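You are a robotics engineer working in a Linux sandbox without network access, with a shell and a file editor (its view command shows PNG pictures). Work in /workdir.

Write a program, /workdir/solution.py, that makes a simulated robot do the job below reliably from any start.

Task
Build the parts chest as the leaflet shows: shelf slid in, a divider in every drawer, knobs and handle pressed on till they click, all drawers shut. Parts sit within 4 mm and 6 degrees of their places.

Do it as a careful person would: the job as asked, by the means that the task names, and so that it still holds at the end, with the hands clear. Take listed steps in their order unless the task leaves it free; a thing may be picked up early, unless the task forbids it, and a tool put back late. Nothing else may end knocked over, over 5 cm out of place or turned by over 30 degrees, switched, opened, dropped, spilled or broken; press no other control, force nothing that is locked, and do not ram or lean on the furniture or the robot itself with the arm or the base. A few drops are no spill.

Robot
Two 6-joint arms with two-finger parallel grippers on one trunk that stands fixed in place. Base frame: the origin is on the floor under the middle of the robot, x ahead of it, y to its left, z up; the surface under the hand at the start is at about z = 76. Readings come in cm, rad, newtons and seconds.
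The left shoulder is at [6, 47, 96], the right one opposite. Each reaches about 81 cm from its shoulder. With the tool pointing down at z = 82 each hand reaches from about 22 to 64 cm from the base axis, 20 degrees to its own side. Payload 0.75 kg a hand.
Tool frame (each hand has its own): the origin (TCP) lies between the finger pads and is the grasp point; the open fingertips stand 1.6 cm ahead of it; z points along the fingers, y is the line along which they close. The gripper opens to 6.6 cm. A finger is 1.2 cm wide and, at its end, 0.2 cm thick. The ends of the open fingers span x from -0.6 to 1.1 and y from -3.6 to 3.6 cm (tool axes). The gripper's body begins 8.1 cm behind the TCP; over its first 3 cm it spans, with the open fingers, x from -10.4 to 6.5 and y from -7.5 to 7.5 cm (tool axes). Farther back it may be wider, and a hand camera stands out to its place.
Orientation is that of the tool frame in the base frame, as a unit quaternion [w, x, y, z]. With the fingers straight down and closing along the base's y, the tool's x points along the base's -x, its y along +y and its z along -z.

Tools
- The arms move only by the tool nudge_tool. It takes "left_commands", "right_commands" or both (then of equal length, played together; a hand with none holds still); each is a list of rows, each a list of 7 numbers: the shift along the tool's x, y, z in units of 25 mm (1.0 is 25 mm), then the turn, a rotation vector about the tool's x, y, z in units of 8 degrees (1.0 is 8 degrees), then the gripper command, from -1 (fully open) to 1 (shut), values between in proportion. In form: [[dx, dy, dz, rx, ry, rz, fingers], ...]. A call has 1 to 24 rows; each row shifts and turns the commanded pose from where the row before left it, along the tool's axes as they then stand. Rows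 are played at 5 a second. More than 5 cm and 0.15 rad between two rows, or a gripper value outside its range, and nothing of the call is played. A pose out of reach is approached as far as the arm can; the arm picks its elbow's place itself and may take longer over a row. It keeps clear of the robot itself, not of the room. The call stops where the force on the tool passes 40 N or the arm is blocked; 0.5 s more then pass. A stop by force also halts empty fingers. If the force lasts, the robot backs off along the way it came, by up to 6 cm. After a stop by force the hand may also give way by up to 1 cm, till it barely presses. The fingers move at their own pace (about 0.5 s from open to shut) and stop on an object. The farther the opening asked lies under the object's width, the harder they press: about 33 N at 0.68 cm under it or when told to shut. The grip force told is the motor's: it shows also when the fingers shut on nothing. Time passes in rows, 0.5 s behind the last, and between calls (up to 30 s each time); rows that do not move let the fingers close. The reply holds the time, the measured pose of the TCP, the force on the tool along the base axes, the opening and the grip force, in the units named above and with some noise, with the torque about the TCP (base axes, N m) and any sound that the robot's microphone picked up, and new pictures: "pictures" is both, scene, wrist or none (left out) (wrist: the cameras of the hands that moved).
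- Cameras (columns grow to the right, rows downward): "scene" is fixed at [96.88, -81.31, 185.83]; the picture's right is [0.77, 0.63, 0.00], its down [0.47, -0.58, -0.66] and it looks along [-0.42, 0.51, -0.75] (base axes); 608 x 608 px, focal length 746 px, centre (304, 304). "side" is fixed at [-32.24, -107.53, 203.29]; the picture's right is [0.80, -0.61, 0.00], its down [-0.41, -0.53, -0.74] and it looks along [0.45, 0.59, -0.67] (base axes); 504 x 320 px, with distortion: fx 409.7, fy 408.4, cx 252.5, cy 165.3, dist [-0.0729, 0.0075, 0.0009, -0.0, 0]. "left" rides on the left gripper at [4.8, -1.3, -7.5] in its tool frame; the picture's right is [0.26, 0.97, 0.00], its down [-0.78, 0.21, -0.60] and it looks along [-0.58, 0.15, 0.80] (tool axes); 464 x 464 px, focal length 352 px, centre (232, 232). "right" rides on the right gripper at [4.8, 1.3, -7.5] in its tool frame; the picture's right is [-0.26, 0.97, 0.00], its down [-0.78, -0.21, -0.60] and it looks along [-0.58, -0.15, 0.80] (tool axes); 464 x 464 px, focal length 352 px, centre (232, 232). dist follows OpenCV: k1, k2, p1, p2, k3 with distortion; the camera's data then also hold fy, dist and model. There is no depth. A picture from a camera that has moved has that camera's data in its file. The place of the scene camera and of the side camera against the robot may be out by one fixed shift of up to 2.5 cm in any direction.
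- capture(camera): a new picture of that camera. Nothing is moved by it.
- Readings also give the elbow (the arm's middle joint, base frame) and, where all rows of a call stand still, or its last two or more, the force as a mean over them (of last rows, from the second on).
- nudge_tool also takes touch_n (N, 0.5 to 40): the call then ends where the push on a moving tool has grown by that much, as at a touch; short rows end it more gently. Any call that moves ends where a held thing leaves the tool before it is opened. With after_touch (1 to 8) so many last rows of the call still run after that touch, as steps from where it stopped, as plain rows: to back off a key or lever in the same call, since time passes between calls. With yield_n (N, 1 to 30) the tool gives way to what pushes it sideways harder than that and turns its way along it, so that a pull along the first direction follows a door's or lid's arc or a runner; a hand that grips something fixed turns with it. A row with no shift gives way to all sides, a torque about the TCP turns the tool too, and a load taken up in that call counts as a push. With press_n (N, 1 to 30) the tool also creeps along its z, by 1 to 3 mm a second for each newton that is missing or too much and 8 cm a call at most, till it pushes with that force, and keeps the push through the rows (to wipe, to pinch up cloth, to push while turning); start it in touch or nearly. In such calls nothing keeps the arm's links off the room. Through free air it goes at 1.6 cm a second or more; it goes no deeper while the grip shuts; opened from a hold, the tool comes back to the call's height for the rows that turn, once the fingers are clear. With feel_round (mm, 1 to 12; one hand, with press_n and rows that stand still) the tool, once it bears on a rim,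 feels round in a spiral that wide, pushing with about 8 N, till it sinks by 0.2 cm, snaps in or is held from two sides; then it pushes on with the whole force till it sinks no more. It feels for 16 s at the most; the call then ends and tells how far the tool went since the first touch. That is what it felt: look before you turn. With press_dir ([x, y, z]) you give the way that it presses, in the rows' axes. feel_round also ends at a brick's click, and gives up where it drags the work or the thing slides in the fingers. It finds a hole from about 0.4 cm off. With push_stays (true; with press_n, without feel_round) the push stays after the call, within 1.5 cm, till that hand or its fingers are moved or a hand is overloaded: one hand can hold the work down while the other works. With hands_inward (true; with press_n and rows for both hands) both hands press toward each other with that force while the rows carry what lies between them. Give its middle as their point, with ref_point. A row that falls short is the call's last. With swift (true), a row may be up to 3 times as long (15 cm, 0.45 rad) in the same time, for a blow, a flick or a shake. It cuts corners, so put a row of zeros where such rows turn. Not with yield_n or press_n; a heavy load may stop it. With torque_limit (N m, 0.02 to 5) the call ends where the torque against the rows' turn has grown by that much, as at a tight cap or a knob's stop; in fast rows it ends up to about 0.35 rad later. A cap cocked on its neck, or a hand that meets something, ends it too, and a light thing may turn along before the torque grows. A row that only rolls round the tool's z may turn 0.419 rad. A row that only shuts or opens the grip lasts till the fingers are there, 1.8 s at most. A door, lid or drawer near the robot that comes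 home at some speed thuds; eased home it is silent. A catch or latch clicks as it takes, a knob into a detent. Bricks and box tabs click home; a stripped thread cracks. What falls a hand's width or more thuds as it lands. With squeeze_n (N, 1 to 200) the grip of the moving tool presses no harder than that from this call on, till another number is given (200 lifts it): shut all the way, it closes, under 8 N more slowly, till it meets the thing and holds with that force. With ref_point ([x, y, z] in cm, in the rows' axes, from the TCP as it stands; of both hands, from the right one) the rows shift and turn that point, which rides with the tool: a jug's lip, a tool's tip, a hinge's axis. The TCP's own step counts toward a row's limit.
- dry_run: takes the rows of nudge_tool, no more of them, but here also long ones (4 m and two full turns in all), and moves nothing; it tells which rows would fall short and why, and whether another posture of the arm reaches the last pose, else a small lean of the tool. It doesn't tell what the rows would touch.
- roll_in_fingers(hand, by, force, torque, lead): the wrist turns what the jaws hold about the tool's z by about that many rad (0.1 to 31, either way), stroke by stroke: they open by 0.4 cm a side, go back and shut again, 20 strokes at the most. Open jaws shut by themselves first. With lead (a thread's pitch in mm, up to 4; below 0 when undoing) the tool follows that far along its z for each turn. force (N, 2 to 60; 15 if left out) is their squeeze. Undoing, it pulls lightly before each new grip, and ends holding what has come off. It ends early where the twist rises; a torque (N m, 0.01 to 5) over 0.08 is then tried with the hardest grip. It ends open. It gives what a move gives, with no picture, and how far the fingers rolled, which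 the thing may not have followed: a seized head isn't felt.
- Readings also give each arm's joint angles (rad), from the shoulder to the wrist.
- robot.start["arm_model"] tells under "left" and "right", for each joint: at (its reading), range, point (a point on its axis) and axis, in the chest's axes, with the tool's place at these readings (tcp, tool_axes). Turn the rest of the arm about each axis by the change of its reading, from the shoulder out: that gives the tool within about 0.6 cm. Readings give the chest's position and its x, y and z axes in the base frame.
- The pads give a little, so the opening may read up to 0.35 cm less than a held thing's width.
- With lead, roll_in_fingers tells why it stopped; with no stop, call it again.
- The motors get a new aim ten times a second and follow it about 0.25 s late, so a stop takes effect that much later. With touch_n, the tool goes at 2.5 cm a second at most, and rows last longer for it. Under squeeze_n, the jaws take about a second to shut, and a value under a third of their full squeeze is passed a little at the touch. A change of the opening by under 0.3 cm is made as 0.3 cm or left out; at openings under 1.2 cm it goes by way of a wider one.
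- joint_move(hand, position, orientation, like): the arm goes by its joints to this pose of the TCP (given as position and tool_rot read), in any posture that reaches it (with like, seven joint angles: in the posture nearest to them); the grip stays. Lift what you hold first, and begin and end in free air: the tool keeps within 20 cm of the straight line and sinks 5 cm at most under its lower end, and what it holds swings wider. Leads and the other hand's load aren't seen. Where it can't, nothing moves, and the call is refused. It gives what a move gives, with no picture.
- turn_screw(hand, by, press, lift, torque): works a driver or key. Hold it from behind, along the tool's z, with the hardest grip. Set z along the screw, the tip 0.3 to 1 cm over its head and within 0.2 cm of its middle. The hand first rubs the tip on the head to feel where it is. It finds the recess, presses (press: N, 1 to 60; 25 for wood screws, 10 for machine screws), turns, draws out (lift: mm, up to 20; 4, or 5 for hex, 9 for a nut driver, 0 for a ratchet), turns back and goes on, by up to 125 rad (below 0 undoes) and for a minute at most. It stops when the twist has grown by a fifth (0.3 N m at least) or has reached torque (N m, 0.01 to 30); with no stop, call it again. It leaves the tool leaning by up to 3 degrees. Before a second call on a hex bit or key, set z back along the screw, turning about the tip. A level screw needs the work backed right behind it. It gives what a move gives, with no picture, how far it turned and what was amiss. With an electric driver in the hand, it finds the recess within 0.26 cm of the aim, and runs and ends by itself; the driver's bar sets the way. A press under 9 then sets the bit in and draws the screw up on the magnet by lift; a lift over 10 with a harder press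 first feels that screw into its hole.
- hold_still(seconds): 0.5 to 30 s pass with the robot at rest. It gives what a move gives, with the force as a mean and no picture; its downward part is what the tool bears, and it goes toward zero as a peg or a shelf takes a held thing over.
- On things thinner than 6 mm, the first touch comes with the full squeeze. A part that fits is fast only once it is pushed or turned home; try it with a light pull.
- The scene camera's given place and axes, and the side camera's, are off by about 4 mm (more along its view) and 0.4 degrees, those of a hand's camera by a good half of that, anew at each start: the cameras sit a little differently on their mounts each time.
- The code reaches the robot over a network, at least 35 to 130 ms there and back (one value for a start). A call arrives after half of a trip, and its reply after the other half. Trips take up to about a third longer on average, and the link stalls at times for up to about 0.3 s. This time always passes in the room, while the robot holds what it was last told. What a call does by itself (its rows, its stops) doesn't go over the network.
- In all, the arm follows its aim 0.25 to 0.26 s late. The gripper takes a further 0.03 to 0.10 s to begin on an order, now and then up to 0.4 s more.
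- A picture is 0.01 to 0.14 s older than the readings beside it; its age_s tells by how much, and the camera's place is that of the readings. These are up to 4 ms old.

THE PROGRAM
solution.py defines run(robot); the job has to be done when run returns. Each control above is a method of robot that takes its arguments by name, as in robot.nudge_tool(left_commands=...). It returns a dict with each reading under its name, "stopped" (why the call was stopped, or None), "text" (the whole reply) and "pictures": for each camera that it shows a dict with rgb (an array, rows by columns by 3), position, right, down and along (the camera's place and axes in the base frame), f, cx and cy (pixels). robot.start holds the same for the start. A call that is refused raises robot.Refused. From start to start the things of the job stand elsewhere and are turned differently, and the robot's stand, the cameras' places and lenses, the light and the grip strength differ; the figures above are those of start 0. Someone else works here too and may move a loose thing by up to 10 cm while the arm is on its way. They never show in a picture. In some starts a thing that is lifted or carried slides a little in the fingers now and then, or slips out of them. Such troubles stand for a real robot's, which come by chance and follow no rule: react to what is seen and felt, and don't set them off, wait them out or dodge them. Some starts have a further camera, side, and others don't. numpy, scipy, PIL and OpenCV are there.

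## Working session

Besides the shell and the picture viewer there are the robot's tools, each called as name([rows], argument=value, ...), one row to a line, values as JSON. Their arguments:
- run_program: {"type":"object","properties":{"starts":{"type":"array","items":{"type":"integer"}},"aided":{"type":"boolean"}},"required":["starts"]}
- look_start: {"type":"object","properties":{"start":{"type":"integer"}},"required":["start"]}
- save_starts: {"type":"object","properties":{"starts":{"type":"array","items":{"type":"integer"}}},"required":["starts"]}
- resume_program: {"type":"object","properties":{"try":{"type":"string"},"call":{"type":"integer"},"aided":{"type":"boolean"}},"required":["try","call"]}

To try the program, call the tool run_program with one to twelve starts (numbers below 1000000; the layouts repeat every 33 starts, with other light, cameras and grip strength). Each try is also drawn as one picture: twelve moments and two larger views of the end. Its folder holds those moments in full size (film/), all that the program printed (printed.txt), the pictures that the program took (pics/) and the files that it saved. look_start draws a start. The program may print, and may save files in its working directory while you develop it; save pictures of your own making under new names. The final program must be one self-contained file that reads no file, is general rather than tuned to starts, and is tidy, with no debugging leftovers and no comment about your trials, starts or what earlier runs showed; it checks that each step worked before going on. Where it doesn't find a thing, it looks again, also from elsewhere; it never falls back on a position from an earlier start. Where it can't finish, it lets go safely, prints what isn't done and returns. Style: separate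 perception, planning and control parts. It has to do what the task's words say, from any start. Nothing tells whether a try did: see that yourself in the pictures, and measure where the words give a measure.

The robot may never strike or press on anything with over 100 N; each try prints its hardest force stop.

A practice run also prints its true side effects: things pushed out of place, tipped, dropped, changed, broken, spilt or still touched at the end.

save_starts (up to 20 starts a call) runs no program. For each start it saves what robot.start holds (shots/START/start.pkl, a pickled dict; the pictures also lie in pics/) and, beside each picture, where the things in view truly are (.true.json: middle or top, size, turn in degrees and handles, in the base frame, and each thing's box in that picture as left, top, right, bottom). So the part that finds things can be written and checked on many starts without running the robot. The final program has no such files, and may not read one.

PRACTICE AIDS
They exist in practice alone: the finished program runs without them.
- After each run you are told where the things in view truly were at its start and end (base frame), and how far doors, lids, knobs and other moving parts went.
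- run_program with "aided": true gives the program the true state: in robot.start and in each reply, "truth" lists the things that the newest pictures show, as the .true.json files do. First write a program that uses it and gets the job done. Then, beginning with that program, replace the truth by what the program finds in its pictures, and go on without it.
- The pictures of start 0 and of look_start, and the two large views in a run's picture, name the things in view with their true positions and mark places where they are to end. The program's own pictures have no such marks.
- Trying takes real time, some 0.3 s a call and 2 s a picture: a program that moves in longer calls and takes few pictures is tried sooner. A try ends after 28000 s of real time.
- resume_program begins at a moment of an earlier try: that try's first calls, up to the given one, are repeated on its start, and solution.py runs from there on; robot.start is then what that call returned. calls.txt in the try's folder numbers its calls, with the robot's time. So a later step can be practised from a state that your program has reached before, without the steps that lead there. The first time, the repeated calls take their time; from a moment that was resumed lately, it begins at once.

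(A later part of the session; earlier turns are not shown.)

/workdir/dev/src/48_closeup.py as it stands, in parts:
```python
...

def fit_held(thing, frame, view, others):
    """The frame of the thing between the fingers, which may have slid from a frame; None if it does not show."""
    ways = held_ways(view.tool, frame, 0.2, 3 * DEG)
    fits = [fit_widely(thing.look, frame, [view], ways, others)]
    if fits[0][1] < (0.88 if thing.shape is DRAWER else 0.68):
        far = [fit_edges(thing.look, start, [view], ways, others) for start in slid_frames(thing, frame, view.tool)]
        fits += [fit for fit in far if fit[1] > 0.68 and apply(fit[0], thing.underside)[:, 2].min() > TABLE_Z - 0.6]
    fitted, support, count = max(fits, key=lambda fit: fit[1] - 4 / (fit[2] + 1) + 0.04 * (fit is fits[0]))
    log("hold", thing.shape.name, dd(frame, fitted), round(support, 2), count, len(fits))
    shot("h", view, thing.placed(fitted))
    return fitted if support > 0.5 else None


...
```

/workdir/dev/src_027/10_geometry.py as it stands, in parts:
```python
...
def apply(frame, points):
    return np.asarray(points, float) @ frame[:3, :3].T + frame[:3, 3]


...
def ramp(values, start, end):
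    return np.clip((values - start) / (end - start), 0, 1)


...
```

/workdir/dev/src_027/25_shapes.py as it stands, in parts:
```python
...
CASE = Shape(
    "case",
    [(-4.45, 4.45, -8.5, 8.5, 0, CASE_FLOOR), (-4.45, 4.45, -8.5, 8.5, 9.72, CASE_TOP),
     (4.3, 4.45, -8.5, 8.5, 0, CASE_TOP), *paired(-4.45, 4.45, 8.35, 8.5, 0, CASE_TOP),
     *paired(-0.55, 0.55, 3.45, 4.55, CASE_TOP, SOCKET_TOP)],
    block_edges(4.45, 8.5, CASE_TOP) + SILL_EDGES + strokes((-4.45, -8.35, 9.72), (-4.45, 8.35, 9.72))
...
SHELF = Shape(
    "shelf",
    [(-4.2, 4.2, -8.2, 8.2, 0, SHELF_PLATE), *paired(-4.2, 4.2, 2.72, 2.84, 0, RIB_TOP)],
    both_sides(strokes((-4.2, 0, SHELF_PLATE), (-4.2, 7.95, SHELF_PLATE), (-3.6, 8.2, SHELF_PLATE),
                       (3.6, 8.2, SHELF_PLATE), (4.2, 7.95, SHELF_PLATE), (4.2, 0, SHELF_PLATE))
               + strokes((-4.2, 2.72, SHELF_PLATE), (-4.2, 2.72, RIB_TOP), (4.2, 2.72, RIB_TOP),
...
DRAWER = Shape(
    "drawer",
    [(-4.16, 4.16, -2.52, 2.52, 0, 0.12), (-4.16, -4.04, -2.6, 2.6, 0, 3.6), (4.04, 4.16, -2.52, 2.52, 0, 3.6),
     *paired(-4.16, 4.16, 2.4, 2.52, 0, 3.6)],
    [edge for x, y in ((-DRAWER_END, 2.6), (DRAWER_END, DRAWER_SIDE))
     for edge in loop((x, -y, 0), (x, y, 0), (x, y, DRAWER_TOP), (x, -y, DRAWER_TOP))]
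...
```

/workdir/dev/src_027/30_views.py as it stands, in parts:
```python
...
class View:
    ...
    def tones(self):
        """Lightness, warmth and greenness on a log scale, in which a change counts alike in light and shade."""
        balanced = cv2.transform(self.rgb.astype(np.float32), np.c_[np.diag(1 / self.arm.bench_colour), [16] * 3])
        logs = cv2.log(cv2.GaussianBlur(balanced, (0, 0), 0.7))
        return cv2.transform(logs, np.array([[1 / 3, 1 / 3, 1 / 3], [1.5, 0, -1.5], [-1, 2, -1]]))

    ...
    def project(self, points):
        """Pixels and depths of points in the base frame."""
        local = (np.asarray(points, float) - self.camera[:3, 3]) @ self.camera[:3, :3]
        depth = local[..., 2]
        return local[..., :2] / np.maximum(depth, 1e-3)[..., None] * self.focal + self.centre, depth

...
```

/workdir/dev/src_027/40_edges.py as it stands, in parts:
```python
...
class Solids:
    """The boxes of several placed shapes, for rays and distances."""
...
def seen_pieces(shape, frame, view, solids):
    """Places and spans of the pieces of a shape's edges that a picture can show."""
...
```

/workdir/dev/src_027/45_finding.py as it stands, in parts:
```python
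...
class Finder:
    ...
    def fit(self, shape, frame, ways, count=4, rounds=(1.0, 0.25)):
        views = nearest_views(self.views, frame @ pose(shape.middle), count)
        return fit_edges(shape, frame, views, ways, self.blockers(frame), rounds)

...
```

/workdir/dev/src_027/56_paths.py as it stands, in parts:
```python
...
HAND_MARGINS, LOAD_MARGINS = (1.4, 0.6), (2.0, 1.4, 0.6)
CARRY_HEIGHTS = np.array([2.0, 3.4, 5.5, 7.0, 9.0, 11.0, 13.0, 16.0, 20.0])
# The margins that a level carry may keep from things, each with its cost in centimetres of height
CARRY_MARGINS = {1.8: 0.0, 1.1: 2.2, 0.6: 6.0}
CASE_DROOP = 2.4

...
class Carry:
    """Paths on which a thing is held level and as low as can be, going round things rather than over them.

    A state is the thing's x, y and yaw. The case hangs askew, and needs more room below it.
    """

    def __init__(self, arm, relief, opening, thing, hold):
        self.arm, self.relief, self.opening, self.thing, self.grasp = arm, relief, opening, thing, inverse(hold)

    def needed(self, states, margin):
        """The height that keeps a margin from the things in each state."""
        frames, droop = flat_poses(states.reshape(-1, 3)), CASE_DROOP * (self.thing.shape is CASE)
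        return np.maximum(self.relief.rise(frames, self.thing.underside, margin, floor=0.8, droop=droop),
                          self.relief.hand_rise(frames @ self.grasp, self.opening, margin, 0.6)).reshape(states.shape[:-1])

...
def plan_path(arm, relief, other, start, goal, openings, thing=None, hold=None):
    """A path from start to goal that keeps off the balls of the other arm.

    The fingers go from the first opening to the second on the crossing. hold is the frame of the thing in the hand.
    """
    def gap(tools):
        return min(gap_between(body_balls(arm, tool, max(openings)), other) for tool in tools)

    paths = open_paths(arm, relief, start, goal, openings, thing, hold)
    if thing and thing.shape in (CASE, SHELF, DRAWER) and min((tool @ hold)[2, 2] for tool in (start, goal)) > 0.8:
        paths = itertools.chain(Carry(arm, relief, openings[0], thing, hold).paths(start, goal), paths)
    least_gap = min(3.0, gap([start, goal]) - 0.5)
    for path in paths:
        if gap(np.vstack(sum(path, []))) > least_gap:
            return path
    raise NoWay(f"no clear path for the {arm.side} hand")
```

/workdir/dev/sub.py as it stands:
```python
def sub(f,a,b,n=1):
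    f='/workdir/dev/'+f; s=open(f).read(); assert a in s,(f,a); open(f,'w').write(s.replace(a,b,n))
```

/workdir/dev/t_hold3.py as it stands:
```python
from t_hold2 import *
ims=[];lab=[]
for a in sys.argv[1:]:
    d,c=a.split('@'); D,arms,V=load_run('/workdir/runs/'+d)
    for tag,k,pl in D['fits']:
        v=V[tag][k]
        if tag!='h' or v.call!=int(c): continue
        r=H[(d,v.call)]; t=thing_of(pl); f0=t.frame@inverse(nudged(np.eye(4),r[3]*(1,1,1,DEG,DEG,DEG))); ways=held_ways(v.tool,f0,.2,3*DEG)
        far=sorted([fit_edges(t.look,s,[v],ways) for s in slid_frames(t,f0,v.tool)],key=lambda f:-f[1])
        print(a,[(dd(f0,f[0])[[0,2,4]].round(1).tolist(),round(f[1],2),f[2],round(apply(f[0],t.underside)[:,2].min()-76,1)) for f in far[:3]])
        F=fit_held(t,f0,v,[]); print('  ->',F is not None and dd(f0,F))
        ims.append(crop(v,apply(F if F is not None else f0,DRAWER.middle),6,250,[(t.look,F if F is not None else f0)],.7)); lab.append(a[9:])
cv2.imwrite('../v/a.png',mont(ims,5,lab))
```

```bash
cd /workdir/dev; cat > /tmp/ed.py <<'E'
from sub import sub
f='src/48_closeup.py'
sub(f,'''def fit_held(''','''def stray_edges(shape, frame, view):
    """The share of a plain box's outline in a picture that is taken up by edges which are not its own."""
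    corners = view.project(apply(frame, list(itertools.product(*zip(shape.low, shape.high)))))[0]
    inside = cv2.fillConvexPoly(np.zeros_like(view.clear), cv2.convexHull(np.clip(corners, -9000, 9000).astype(np.int32)), 1)
    points, spans = seen_pieces(shape, frame, view, Solids([(shape, frame)]))
    pieces = view.project(np.stack([points - spans / 2, points + spans / 2], 1))[0]
    cv2.polylines(inside, pieces.astype(np.int32), False, 0, 9)
    contrast = np.hypot(*np.gradient(view.tones[..., 0]))[inside & view.clear > 0]
    return float(ramp(contrast, 0.02, 0.05).sum() / (len(contrast) + 1))


def fit_held(''')
sub(f,'''    fitted, support, count = max(fits, key=lambda fit: fit[1] - 4 / (fit[2] + 1) + 0.04 * (fit is fits[0]))
''','''    if thing.shape is DRAWER:
        fits = [(fitted, support - max(0.0, stray_edges(thing.look, fitted, view) - 0.1), count) for fitted, support, count in fits]
    fitted, support, count = max(fits, key=lambda fit: fit[1] - 4 / (fit[2] + 1) + 0.05 * (fit is fits[0]))
''')
sub(f,"    return fitted if support > 0.5 else None","    return fitted if support > 0.55 else None")
f='src/56_paths.py'
sub(f,"[2.0, 3.4, 5.5,","[2.0, 3.2, 4.4, 5.5,")
sub(f,"CASE_DROOP = 2.4","# The things that are carried level, and by how much each may come to hang lower\nDROOPS = {CASE: 2.4, SHELF: 0.9, DRAWER: 0.9}")
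sub(f,"CASE_DROOP * (self.thing.shape is CASE)","DROOPS[self.thing.shape]")
sub(f,"    A state is the thing's x, y and yaw. The case hangs askew, and needs more room below it.\n","    A state is the thing's x, y and yaw.\n")
sub(f,"if thing and thing.shape in (CASE, SHELF, DRAWER) and min(","if thing and thing.shape in DROOPS and min(")
E
PYTHONPATH=. python3 /tmp/ed.py; python3 t_hold3.py 027_start153@{226,231,1261,845,978} 027_start150@{456,600} 025_start122@{215,219} 027_start137@445 | grep -e "->"; W=150 ./lg.sh 027_start150 545 810 2 | grep -E "TAKE|PUT|FAIL|found dr|MAKE|=|hold" | cut -c1-125
```

```text
  -> [ 0.14 -0.02 -1.61  0.21  0.12 -0.03]
  -> [-0.02  0.09 -2.25 -1.17  1.04 -1.55]
  -> [ 0.43  0.17 -0.14  0.6  -7.81 -3.22]
  -> [ 0.56 -0.06 -3.11  0.17 -2.07  1.21]
  -> [ 0.77 -0.26 -2.96 -1.79 -1.94  0.67]
  -> [ 0.1  -0.06 -1.73 -0.91  0.28  0.79]
  -> [-0.41  0.36  0.02  1.3   0.24 -2.19]
  -> [ 0.01  0.06 -0.06 -0.21  0.13 -0.75]
  -> [ 0.01 -0.02 -0.04  0.01 -0.11  0.  ]
  -> [ 0.06 -0.03 -0.35 -0.36  3.19 -0.12]
548 hold drawer [0.04 -0.02 -0.05 -0.05 -0.15 0.32] 0.83 81 1
552 TAKE drawer left [-2.6 0 1.4] 0 42 0.0 [55.71 48.09 76. -59.38 0]
561 hold drawer [-0.06 -0.03 0.03 0.26 0.72 -0.3] 0.94 73 1
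561 PUT drawer [45.55 -8. 76. -30 0]
563 FAILURE stopped in row 6 (left hand): the held thing left the tool; the commanded pose is now the measured one fit_divide
587 found drawer [56.67 22.92 76. 44.04 0] [-1.24 -4.99 0 0 0 -46.02]
587 found drawer [58.53 45.86 76. -37.13 0] [-3.98 1.5 -5.25 -0.18 0.46 -14.49]
587 found drawer [57.19 36.67 78.6 -167.9 90] [-19.75 -3.47 2.6 -89.26 13.49 -13.49]
589 = setting a drawer upright cpu111 w780
589 TAKE drawer left [0 0 3.4] 180 0 0.0 [57.19 36.67 78.6 -167.9 90]
600 hold drawer [0.08 0.06 0.08 0.35 0.57 -2.12] 0.74 34 1
600 PUT drawer [46.45 27.56 78.6 150 90]
604 hold drawer [0.02 -0.01 0 0 -0.78 -0.15] 0.81 35 1
608 TAKE drawer left [4.1 1. 2.5] 90 45 0.0 [46.48 27.56 78.47 149.86 90.33]
613 FAILURE stopped in row 1 (left hand): the force on the tool passed its limit at 48 N (the readings are from after the sto
640 = setting a drawer upright cpu116 w855
640 TAKE drawer left [4.1 1. 2.5] 90 45 0.0 [46.64 27.83 78.36 146.91 90.03]
644 FAILURE stopped in row 1 (left hand): the force on the tool passed its limit at 44 N (the readings are from after the sto
671 = setting a drawer upright cpu119 w904
671 TAKE drawer left [4.1 1. 2.5] 90 45 0.0 [46.7 28.19 78.38 141.33 90.12]
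675 FAILURE stopped in row 1 (left hand): the force on the tool passed its limit at 49 N (the readings are from after the sto
702 = setting a drawer upright cpu123 w957
702 TAKE drawer left [4.1 1. 2.5] 90 45 0.0 [47.42 28.18 78.38 143.12 90.18]
715 hold drawer [-0.07 0.1 -0.01 1.84 0.44 -0.37] 0.9 29 1
715 PUT drawer [55.55 36. 76. -60 0]
719 hold drawer [-0.03 0.1 -0.22 -1.65 -0.28 0.13] 0.82 34 1
723 = pushing a divider home cpu125 w982
724 = fitting a divider cpu125 w984
724 TAKE drawer left [-2.6 0 1.4] 0 42 0.0 [58.51 45.89 76. -36.89 0]
735 hold drawer [-0.02 -0.02 0.03 -0.19 0.48 0.25] 0.92 73 1
735 PUT drawer [45.55 -8. 76. -30 0]
741 hold drawer [-0.06 0 -0.04 0.27 0.23 -0.25] 0.92 73 1
745 TAKE divider right [0 0 2.1] -90 15 0.0 [52.67 -14.55 76.8 89.47 0]
759 hold divider [0.06 0.02 -0.02 -0.13 -1.01 -0.01] 0.91 17 1
786 = fitting a divider cpu129 w1044
786 TAKE drawer left [-2.6 0 1.4] 0 25 0.0 [45.37 -7.89 75.97 -28.31 0.13]
798 hold drawer [0.09 -0.04 -0.06 -0.13 0.17 -0.1] 0.84 97 1
798 PUT drawer [41.55 24. 76. -150 0]
803 hold drawer [-0.03 0.02 0.03 0.08 -0.29 0.29] 0.84 97 1
807 FAILURE no way to bring the drawer where it is needed fit_divider>shift>make_room>plan_room cpu141 w1079
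```

```bash
cd /workdir/dev; wc -l src/*
```

```text
    19 src/00_head.py
   129 src/10_geometry.py
   136 src/20_kinematics.py
   195 src/25_shapes.py
   194 src/30_views.py
   201 src/40_edges.py
   281 src/45_finding.py
   135 src/47_stock.py
    63 src/48_closeup.py
    76 src/50_relief.py
    96 src/52_grips.py
   259 src/55_routes.py
   212 src/56_paths.py
   129 src/57_fittings.py
   111 src/58_stations.py
   212 src/60_control.py
   332 src/70_skills.py
   161 src/75_docking.py
   276 src/80_job.py
  3217 total
```

```bash
cd /workdir/dev; cat src/80*
```

```text
# ---------------------------------------------------------------------------
# Control: the steps of the leaflet
# ---------------------------------------------------------------------------

HOME = 0.25
KNOB_FORCES, HANDLE_FORCES = (7, 13, 16.5, 19), (6, 13, 20, 26, 31, 36)
PATIENCE, MOST_STEPS = 7, 120


class Builder(Worker):
    """Fits the parts together."""

    def __init__(self, rig):
        super().__init__(rig)
        self.stations = Stations(self.world, self.left.arm, self.right.arm)
        self.checked = False

    def loose(self, shape, without=None):
        """The things of a shape that are not fitted anywhere and have no part of some other shape."""
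        things = [thing for thing in self.world.all(shape) if not thing.parts(without)]
        if not things:
            raise Failure(f"no {shape.name} is found")
        return things

    @property
    def case(self):
        return self.loose(CASE)[0]

    def choose(self, things, worth):
        """The thing to do a step with. It counts as having failed until the step is done."""
        thing = self.stations.readiest(things, worth)
        thing.setbacks += 1
        return thing

    def gauge(self, part, target, view):
        """Measures how far a part is from being home; returns its target's frame as seen, or None."""
        frame = self.measure(target, view)
        short = fit_seated(part, target, frame, WAYS_IN[part.shape], view)
        if short is None:
            return None
        part.home = short < HOME and part.shape is not HANDLE
        part.frame = shifted(part.seat, -WAYS_IN[part.shape] * max(short, 0.0))
        return frame

    def push_home(self, part, target):
        """Pushes a part with the shut fingertips until it is seen, or for the handle heard, to be home."""
        ways, unseen = [(arm, push) for arm in self.free_arms for push in PUSHES[part.shape]], 0
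        if movable(target) and push_costs(ways, part, self.relief(target), target.frame[None]).min() == np.inf:
            self.shift(target, lambda relief, frames: push_costs(ways, part, relief, frames).min(1))
        for aside in (0, 0, 2.3, -2.3, 0):
            costs = push_costs(ways, part, self.relief(target), target.frame[None])[0]
            if costs.min() == np.inf:
                raise NoWay(f"no way to push the {part.shape.name} home")
            arm, push = ways[costs.argmin()]
            hand = self.rig.hands[arm.side]
            log("PUSH HOME", part.shape.name, hand.side, push.yaw, push.pitch, push.lean, costs.min())
            lookout = target.frame @ push_poses(part, push)[0]
            frame = self.gauge(part, target, self.travel_and_look(hand, lookout, FULL_OPENING))
            if part.home:
                return
            if frame is None:
                arm.setbacks[push] += 1
                unseen += 1
                if unseen == 3:
                    self.world.unfit(part, target)
                    break
                continue
            frame = frame @ pose(Y * aside * (part.shape is HANDLE))
            lookout, start, end = (frame @ tool for tool in push_poses(part, push))
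            hand.open_to(0)
            hand.steer(start, 0.12, 4)
            if part.shape is HANDLE:
                hand.bear([shifted(start, -0.6 * Z)], 0.5)
                part.home = self.press([hand], -Z, apply(hand.tool, FINGERTIP), HANDLE_FORCES)
            else:
                hand.bear([end], 0.5)
                log("pushed", dd(end, hand.tool))
            part.frame = part.seat
            hand.follow([straight(hand.tool, start, 2.0), straight(start, lookout, 2.0)])
            if part.home:
                return
        raise Failure(f"the {part.shape.name} does not go home")

    def slide_in(self, hand, seat, entry):
        """Sets the part in a hand into the case's front, as deep as the fingers can follow."""
        part, case = hand.held, self.case
        docking = Docking(self, hand, case, seat, X, X * part.shape.high[0])
        mouth = mouth_depth(part.shape, seat)
        self.travel(hand, docking.goal(entry[0][2] * Z - X * (mouth + 1.6)))
        if part.shape is SHELF:
            side = self.other(hand).arm.sign
            sights = [(CASE_FRONT - back, side * 8.2, seat[2, 3] + z) for back in (0.1, 1.5) for z in (0.7, 2, 3.5)]
            docking.post_watcher([-X * mouth, -X * 2], sights, [(1, -0.5 * side, -0.5)])
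        docking.enter(mouth, entry, 0.5)
        short = shortfall(seat @ inverse(hand.hold), hand.grip.opening)
        docking.move(entry[-1][2] / 2 * Z - X * short)
        docking.sight(0.25)
        log("SLID", docking.offset(), -short)
        if -docking.offset()[0] > mouth - part.shape.high[0] - 0.5:
            raise Failure(f"the {part.shape.name} sticks in the case")
        docking.leave(-docking.offset()[0], *np.array([(-0.2, 0, 1.0), (-3.0, 0, 3.0)]) @ case.frame[:3, :3].T)

    def set_upright(self, drawer):
        self.shift(drawer, lambda relief, frames: np.where(frames[:, 2, 2] < UPRIGHT, np.inf, 0.0))

    def fit_shelf(self):
        """Afterward the bench is looked over again, for what the shelf and the case have hidden."""
        shelf, case = self.loose(SHELF)[0], self.case
        case.setbacks += 1
        self.shift(case, self.stations.case_for_shelf)
        hand = self.fetch(shelf, self.stations.shelf_ways(self.relief(case, shelf), case))
        if hand.grip.yaw:
            hand.hold = turned(hand.hold)
        self.slide_in(hand, SHELF_SEAT, SHELF_ENTRY)
        self.regroup()

    def divider_ways(self, hand):
        """The divider that the hand holds or can best take, and the ways to take it."""
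        if hand.held:
            return hand.held, [(hand.arm, hand.grip, 0.0)]
        divider = self.choose(self.loose(DIVIDER), lambda relief, frames: np.full(1, np.inf))
        costs = grip_costs(hand.arm, self.relief(divider), divider.frame[None], DIVIDER_GRIPS)[0]
        if costs.min() == np.inf:
            self.make_room_at(divider, functools.partial(readiness, [(hand.arm, grip, 0.0) for grip in DIVIDER_GRIPS]))
        return divider, finite_ways(hand.arm, DIVIDER_GRIPS, costs)

    def store_drawers(self):
        """Clears the middle of the bench of the drawers that wait for their knobs."""
        for drawer in self.world.all(DRAWER):
            if drawer.fitted and not drawer.parts(KNOB) and drawer.frame[1, 3] < STORE_Y - 2:
                self.shift(drawer, self.stations.stored(self.stations.holding_ways))

    def fit_divider(self):
        hand = self.right
        self.store_drawers()
        divider, ways = self.divider_ways(hand)
        if not ways:
            return

        def worth(relief, frames):
            return self.stations.dividing_costs(ways, relief, frames).min(1)

        drawer = self.choose(self.loose(DRAWER, DIVIDER), worth)
        self.shift(drawer, worth)
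        relief = self.relief(drawer, divider)
        if not hand.held:
            self.take(hand, divider, ways[self.stations.dividing_costs(ways, relief, drawer.frame[None]).argmin()][1])
        seat = twins(DIVIDER_SEAT)[divider_costs(hand.arm, relief, drawer.frame[None], hand.grip).argmin()]
        mouth = DRAWER_TOP - GROOVE[2]
        docking = Docking(self, hand, drawer, seat, -Z, 0 * Z)
        self.travel(hand, docking.goal(Z * (mouth + 1.5)))
        sights = [(GROOVE[0] + x, y, DRAWER_TOP + 0.2) for x in (-0.5, 0.5) for y in (-2.4, 0, 2.4)]
        docking.post_watcher([Z * mouth, 0 * Z], sights, [(1, 0, -0.7), (-1, 0, -0.7)])
        evidence = [facing_evidence(drawer, docking.anchor if view.arm is hand.arm else drawer.frame, [view],
                                    self.blockers(view, drawer)) for view in docking.sight(0.3)]
        log("FACING", np.round(evidence, 1))
        if sum(evidence) < 0:
            drawer.frame, docking.anchor, docking.seat = map(turned, (drawer.frame, docking.anchor, seat))
        docking.enter(mouth, [-1.3 * Z], 0.25)
        docking.move(-Z * 0.05, step=0.5)
        log("DOWN", docking.offset())
        docking.leave(HOME, hovering(hand.tool)[:3, 3] - hand.tool[:3, 3])
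        self.gauge(divider, drawer, self.rig.views(hand.open_to(FULL_OPENING, pictures="wrist"))[0])

    def fit_knob(self):
        stations = self.stations
        for_holding, for_pressing = (functools.partial(readiness, ways) for ways in (stations.holding_ways, stations.knob_ways))
        drawer = self.choose(self.loose(DRAWER, KNOB), for_holding)
        self.shift(drawer, for_holding)
        knob = self.choose(self.loose(KNOB), for_pressing)
        self.shift(knob, for_pressing)
        self.shift(drawer, for_holding)
        presser = self.fetch(knob, stations.knob_ways)
        holder, grip = self.best_way(drawer, stations.holding_ways)
        frame, seat = plan_meeting(holder.arm, presser.arm, self.relief(drawer), self.world.edge, grip.pose, presser.grip.pose)
        log("MEET", desc(frame), dd(KNOB_SEAT, seat))
        waiting = frame @ seat @ presser.grip.pose
        self.travel(presser, shifted(waiting, Y * (-18 - waiting[1, 3]) + Z))
        self.take(holder, drawer, grip)
        self.check_hold(holder, self.travel_and_look(holder, frame @ inverse(holder.hold)))
        docking = Docking(self, presser, drawer, seat, X, X * PIN_LENGTH)
        self.travel(presser, docking.goal(-X * 4))
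        docking.sight(0.25)
        docking.steer(-X * (PIN_LENGTH + 1.5))
        for _ in docking.attempts(PIN_LENGTH, [0.6 * X], 0.3):
            if docking.press(KNOB_FORCES, 5 * DEG):
                break
            fingers = apply(inverse(presser.hold), finger_points(round(presser.opening, 1)))
            if fingers[np.abs(fingers[:, 2]) < 2.5, 0].max() > 0:
                raise Failure("the knob has slid too far back between the fingers")
        docking.seat = KNOB_SEAT
        docking.leave(0, Z - 5 * drawer.frame[:3, 0])
        self.park(presser)
        self.put_down(holder, stations.stored(stations.sliding_ways))

    def fit_drawer(self):
        case = self.case
        if not case.parts(DRAWER):
            self.shift(case, self.stations.case_for_drawers)
        for part in case.fitted:
            if not part.home:
                return self.push_home(part, case)
        bay = next(bay for bay in BAYS if all(part.seat is not bay for part in case.fitted))
        ways = self.stations.bay_ways(self.relief(case), case, bay)
        if not ways:
            return self.make_room_at(case, lambda relief, frames: slide_costs(
                self.left.arm, relief, frames, DRAWER, [bay], SLIDING_GRIPS).min(1))
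        drawer = self.choose(self.loose(DRAWER), functools.partial(readiness, ways))
        self.slide_in(self.fetch(drawer, ways), bay, UPPER_ENTRY if bay[2, 3] > CASE_LEDGE else LOWER_ENTRY)

    def fit_handle(self):
        handle, case = self.loose(HANDLE)[0], self.case
        relief = self.relief(handle)
        hand = self.fetch(handle, self.stations.handle_ways(relief, case))
        hand.hold = twins(hand.hold)[handle_costs(hand.arm, relief, case.frame[None], hand.grip).argmin()]
        docking = Docking(self, hand, case, HANDLE_SEAT, -Z, -Z * HANDLE_PIN)
        self.travel(hand, docking.goal(Z * 3))
        sights = [(x, y, SOCKET_TOP + 0.4) for x in (-0.6, 0.6) for y in (-SOCKET_Y, SOCKET_Y)]
        gripped = np.sign(inverse(hand.hold)[1, 3])
        docking.post_watcher([Z, 0 * Z], sights, [(x, gripped, -0.8) for x in (-0.8, 0.8)])
        docking.sight(0.3)
        docking.enter(HANDLE_PIN, [-0.5 * Z], 0.3)
        clicked = docking.press(HANDLE_FORCES[:2])
        docking.leave(0 if clicked else HOME, Z - 4 * hand.tool[:3, 2])

    def check_drawers(self):
        """Has every drawer looked at once more."""
        for drawer in self.case.parts(DRAWER):
            drawer.home = False
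        self.checked = True

    def undone(self):
        """The steps that are left, each with its name, in the leaflet's order."""
        holders = self.world.things + self.world.lost
        holders += [part for thing in holders for part in thing.parts(DRAWER)]
        steps = [("setting a drawer upright", functools.partial(self.set_upright, thing))
                 for thing in self.world.things if thing.askew and thing not in self.held]
        for shape, step in ((SHELF, self.fit_shelf), (DIVIDER, self.fit_divider), (KNOB, self.fit_knob),
                            (DRAWER, self.fit_drawer), (HANDLE, self.fit_handle)):
            fitted = [(part, target) for target in holders for part in target.parts(shape)]
            steps += [(f"pushing a {shape.name} home", functools.partial(self.push_home, part, target))
                      for part, target in fitted if not part.home and not part.shaken]
            steps += [(f"fitting a {shape.name}", step)] * (STOCK[shape] - len(fitted))
        return steps + [("checking that the drawers are shut", self.check_drawers)] * (not self.checked)

    def build(self):
        """Does the steps one by one. After a failure it looks the bench over and goes on from what it finds."""
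        failures, recovery = 0, self.survey
        for _ in range(MOST_STEPS):
            if not self.undone() or failures >= PATIENCE:
                return
            try:
                if recovery:
                    recovery()
                name, step = self.undone()[0]
                log("=====", name)
                step()
                failures, recovery = 0, None
                self.forget_setbacks()
            except Failure as failure:
                log("FAILURE", failure, where())
                failures, recovery = failures + 1, self.regroup if self.world.edge else self.survey

    def forget_setbacks(self):
        for hand in self.hands:
            hand.arm.setbacks.clear()
        for thing in self.world.things:
            thing.setbacks = 0


def run(robot):
    builder = Builder(Rig(robot))
    builder.build()
    builder.let_go()
    left = collections.Counter(name for name, _ in builder.undone())
    print("Not done: " + ", ".join(f"{name} ({count})" for name, count in left.items()) if left else "The chest is built.")
```

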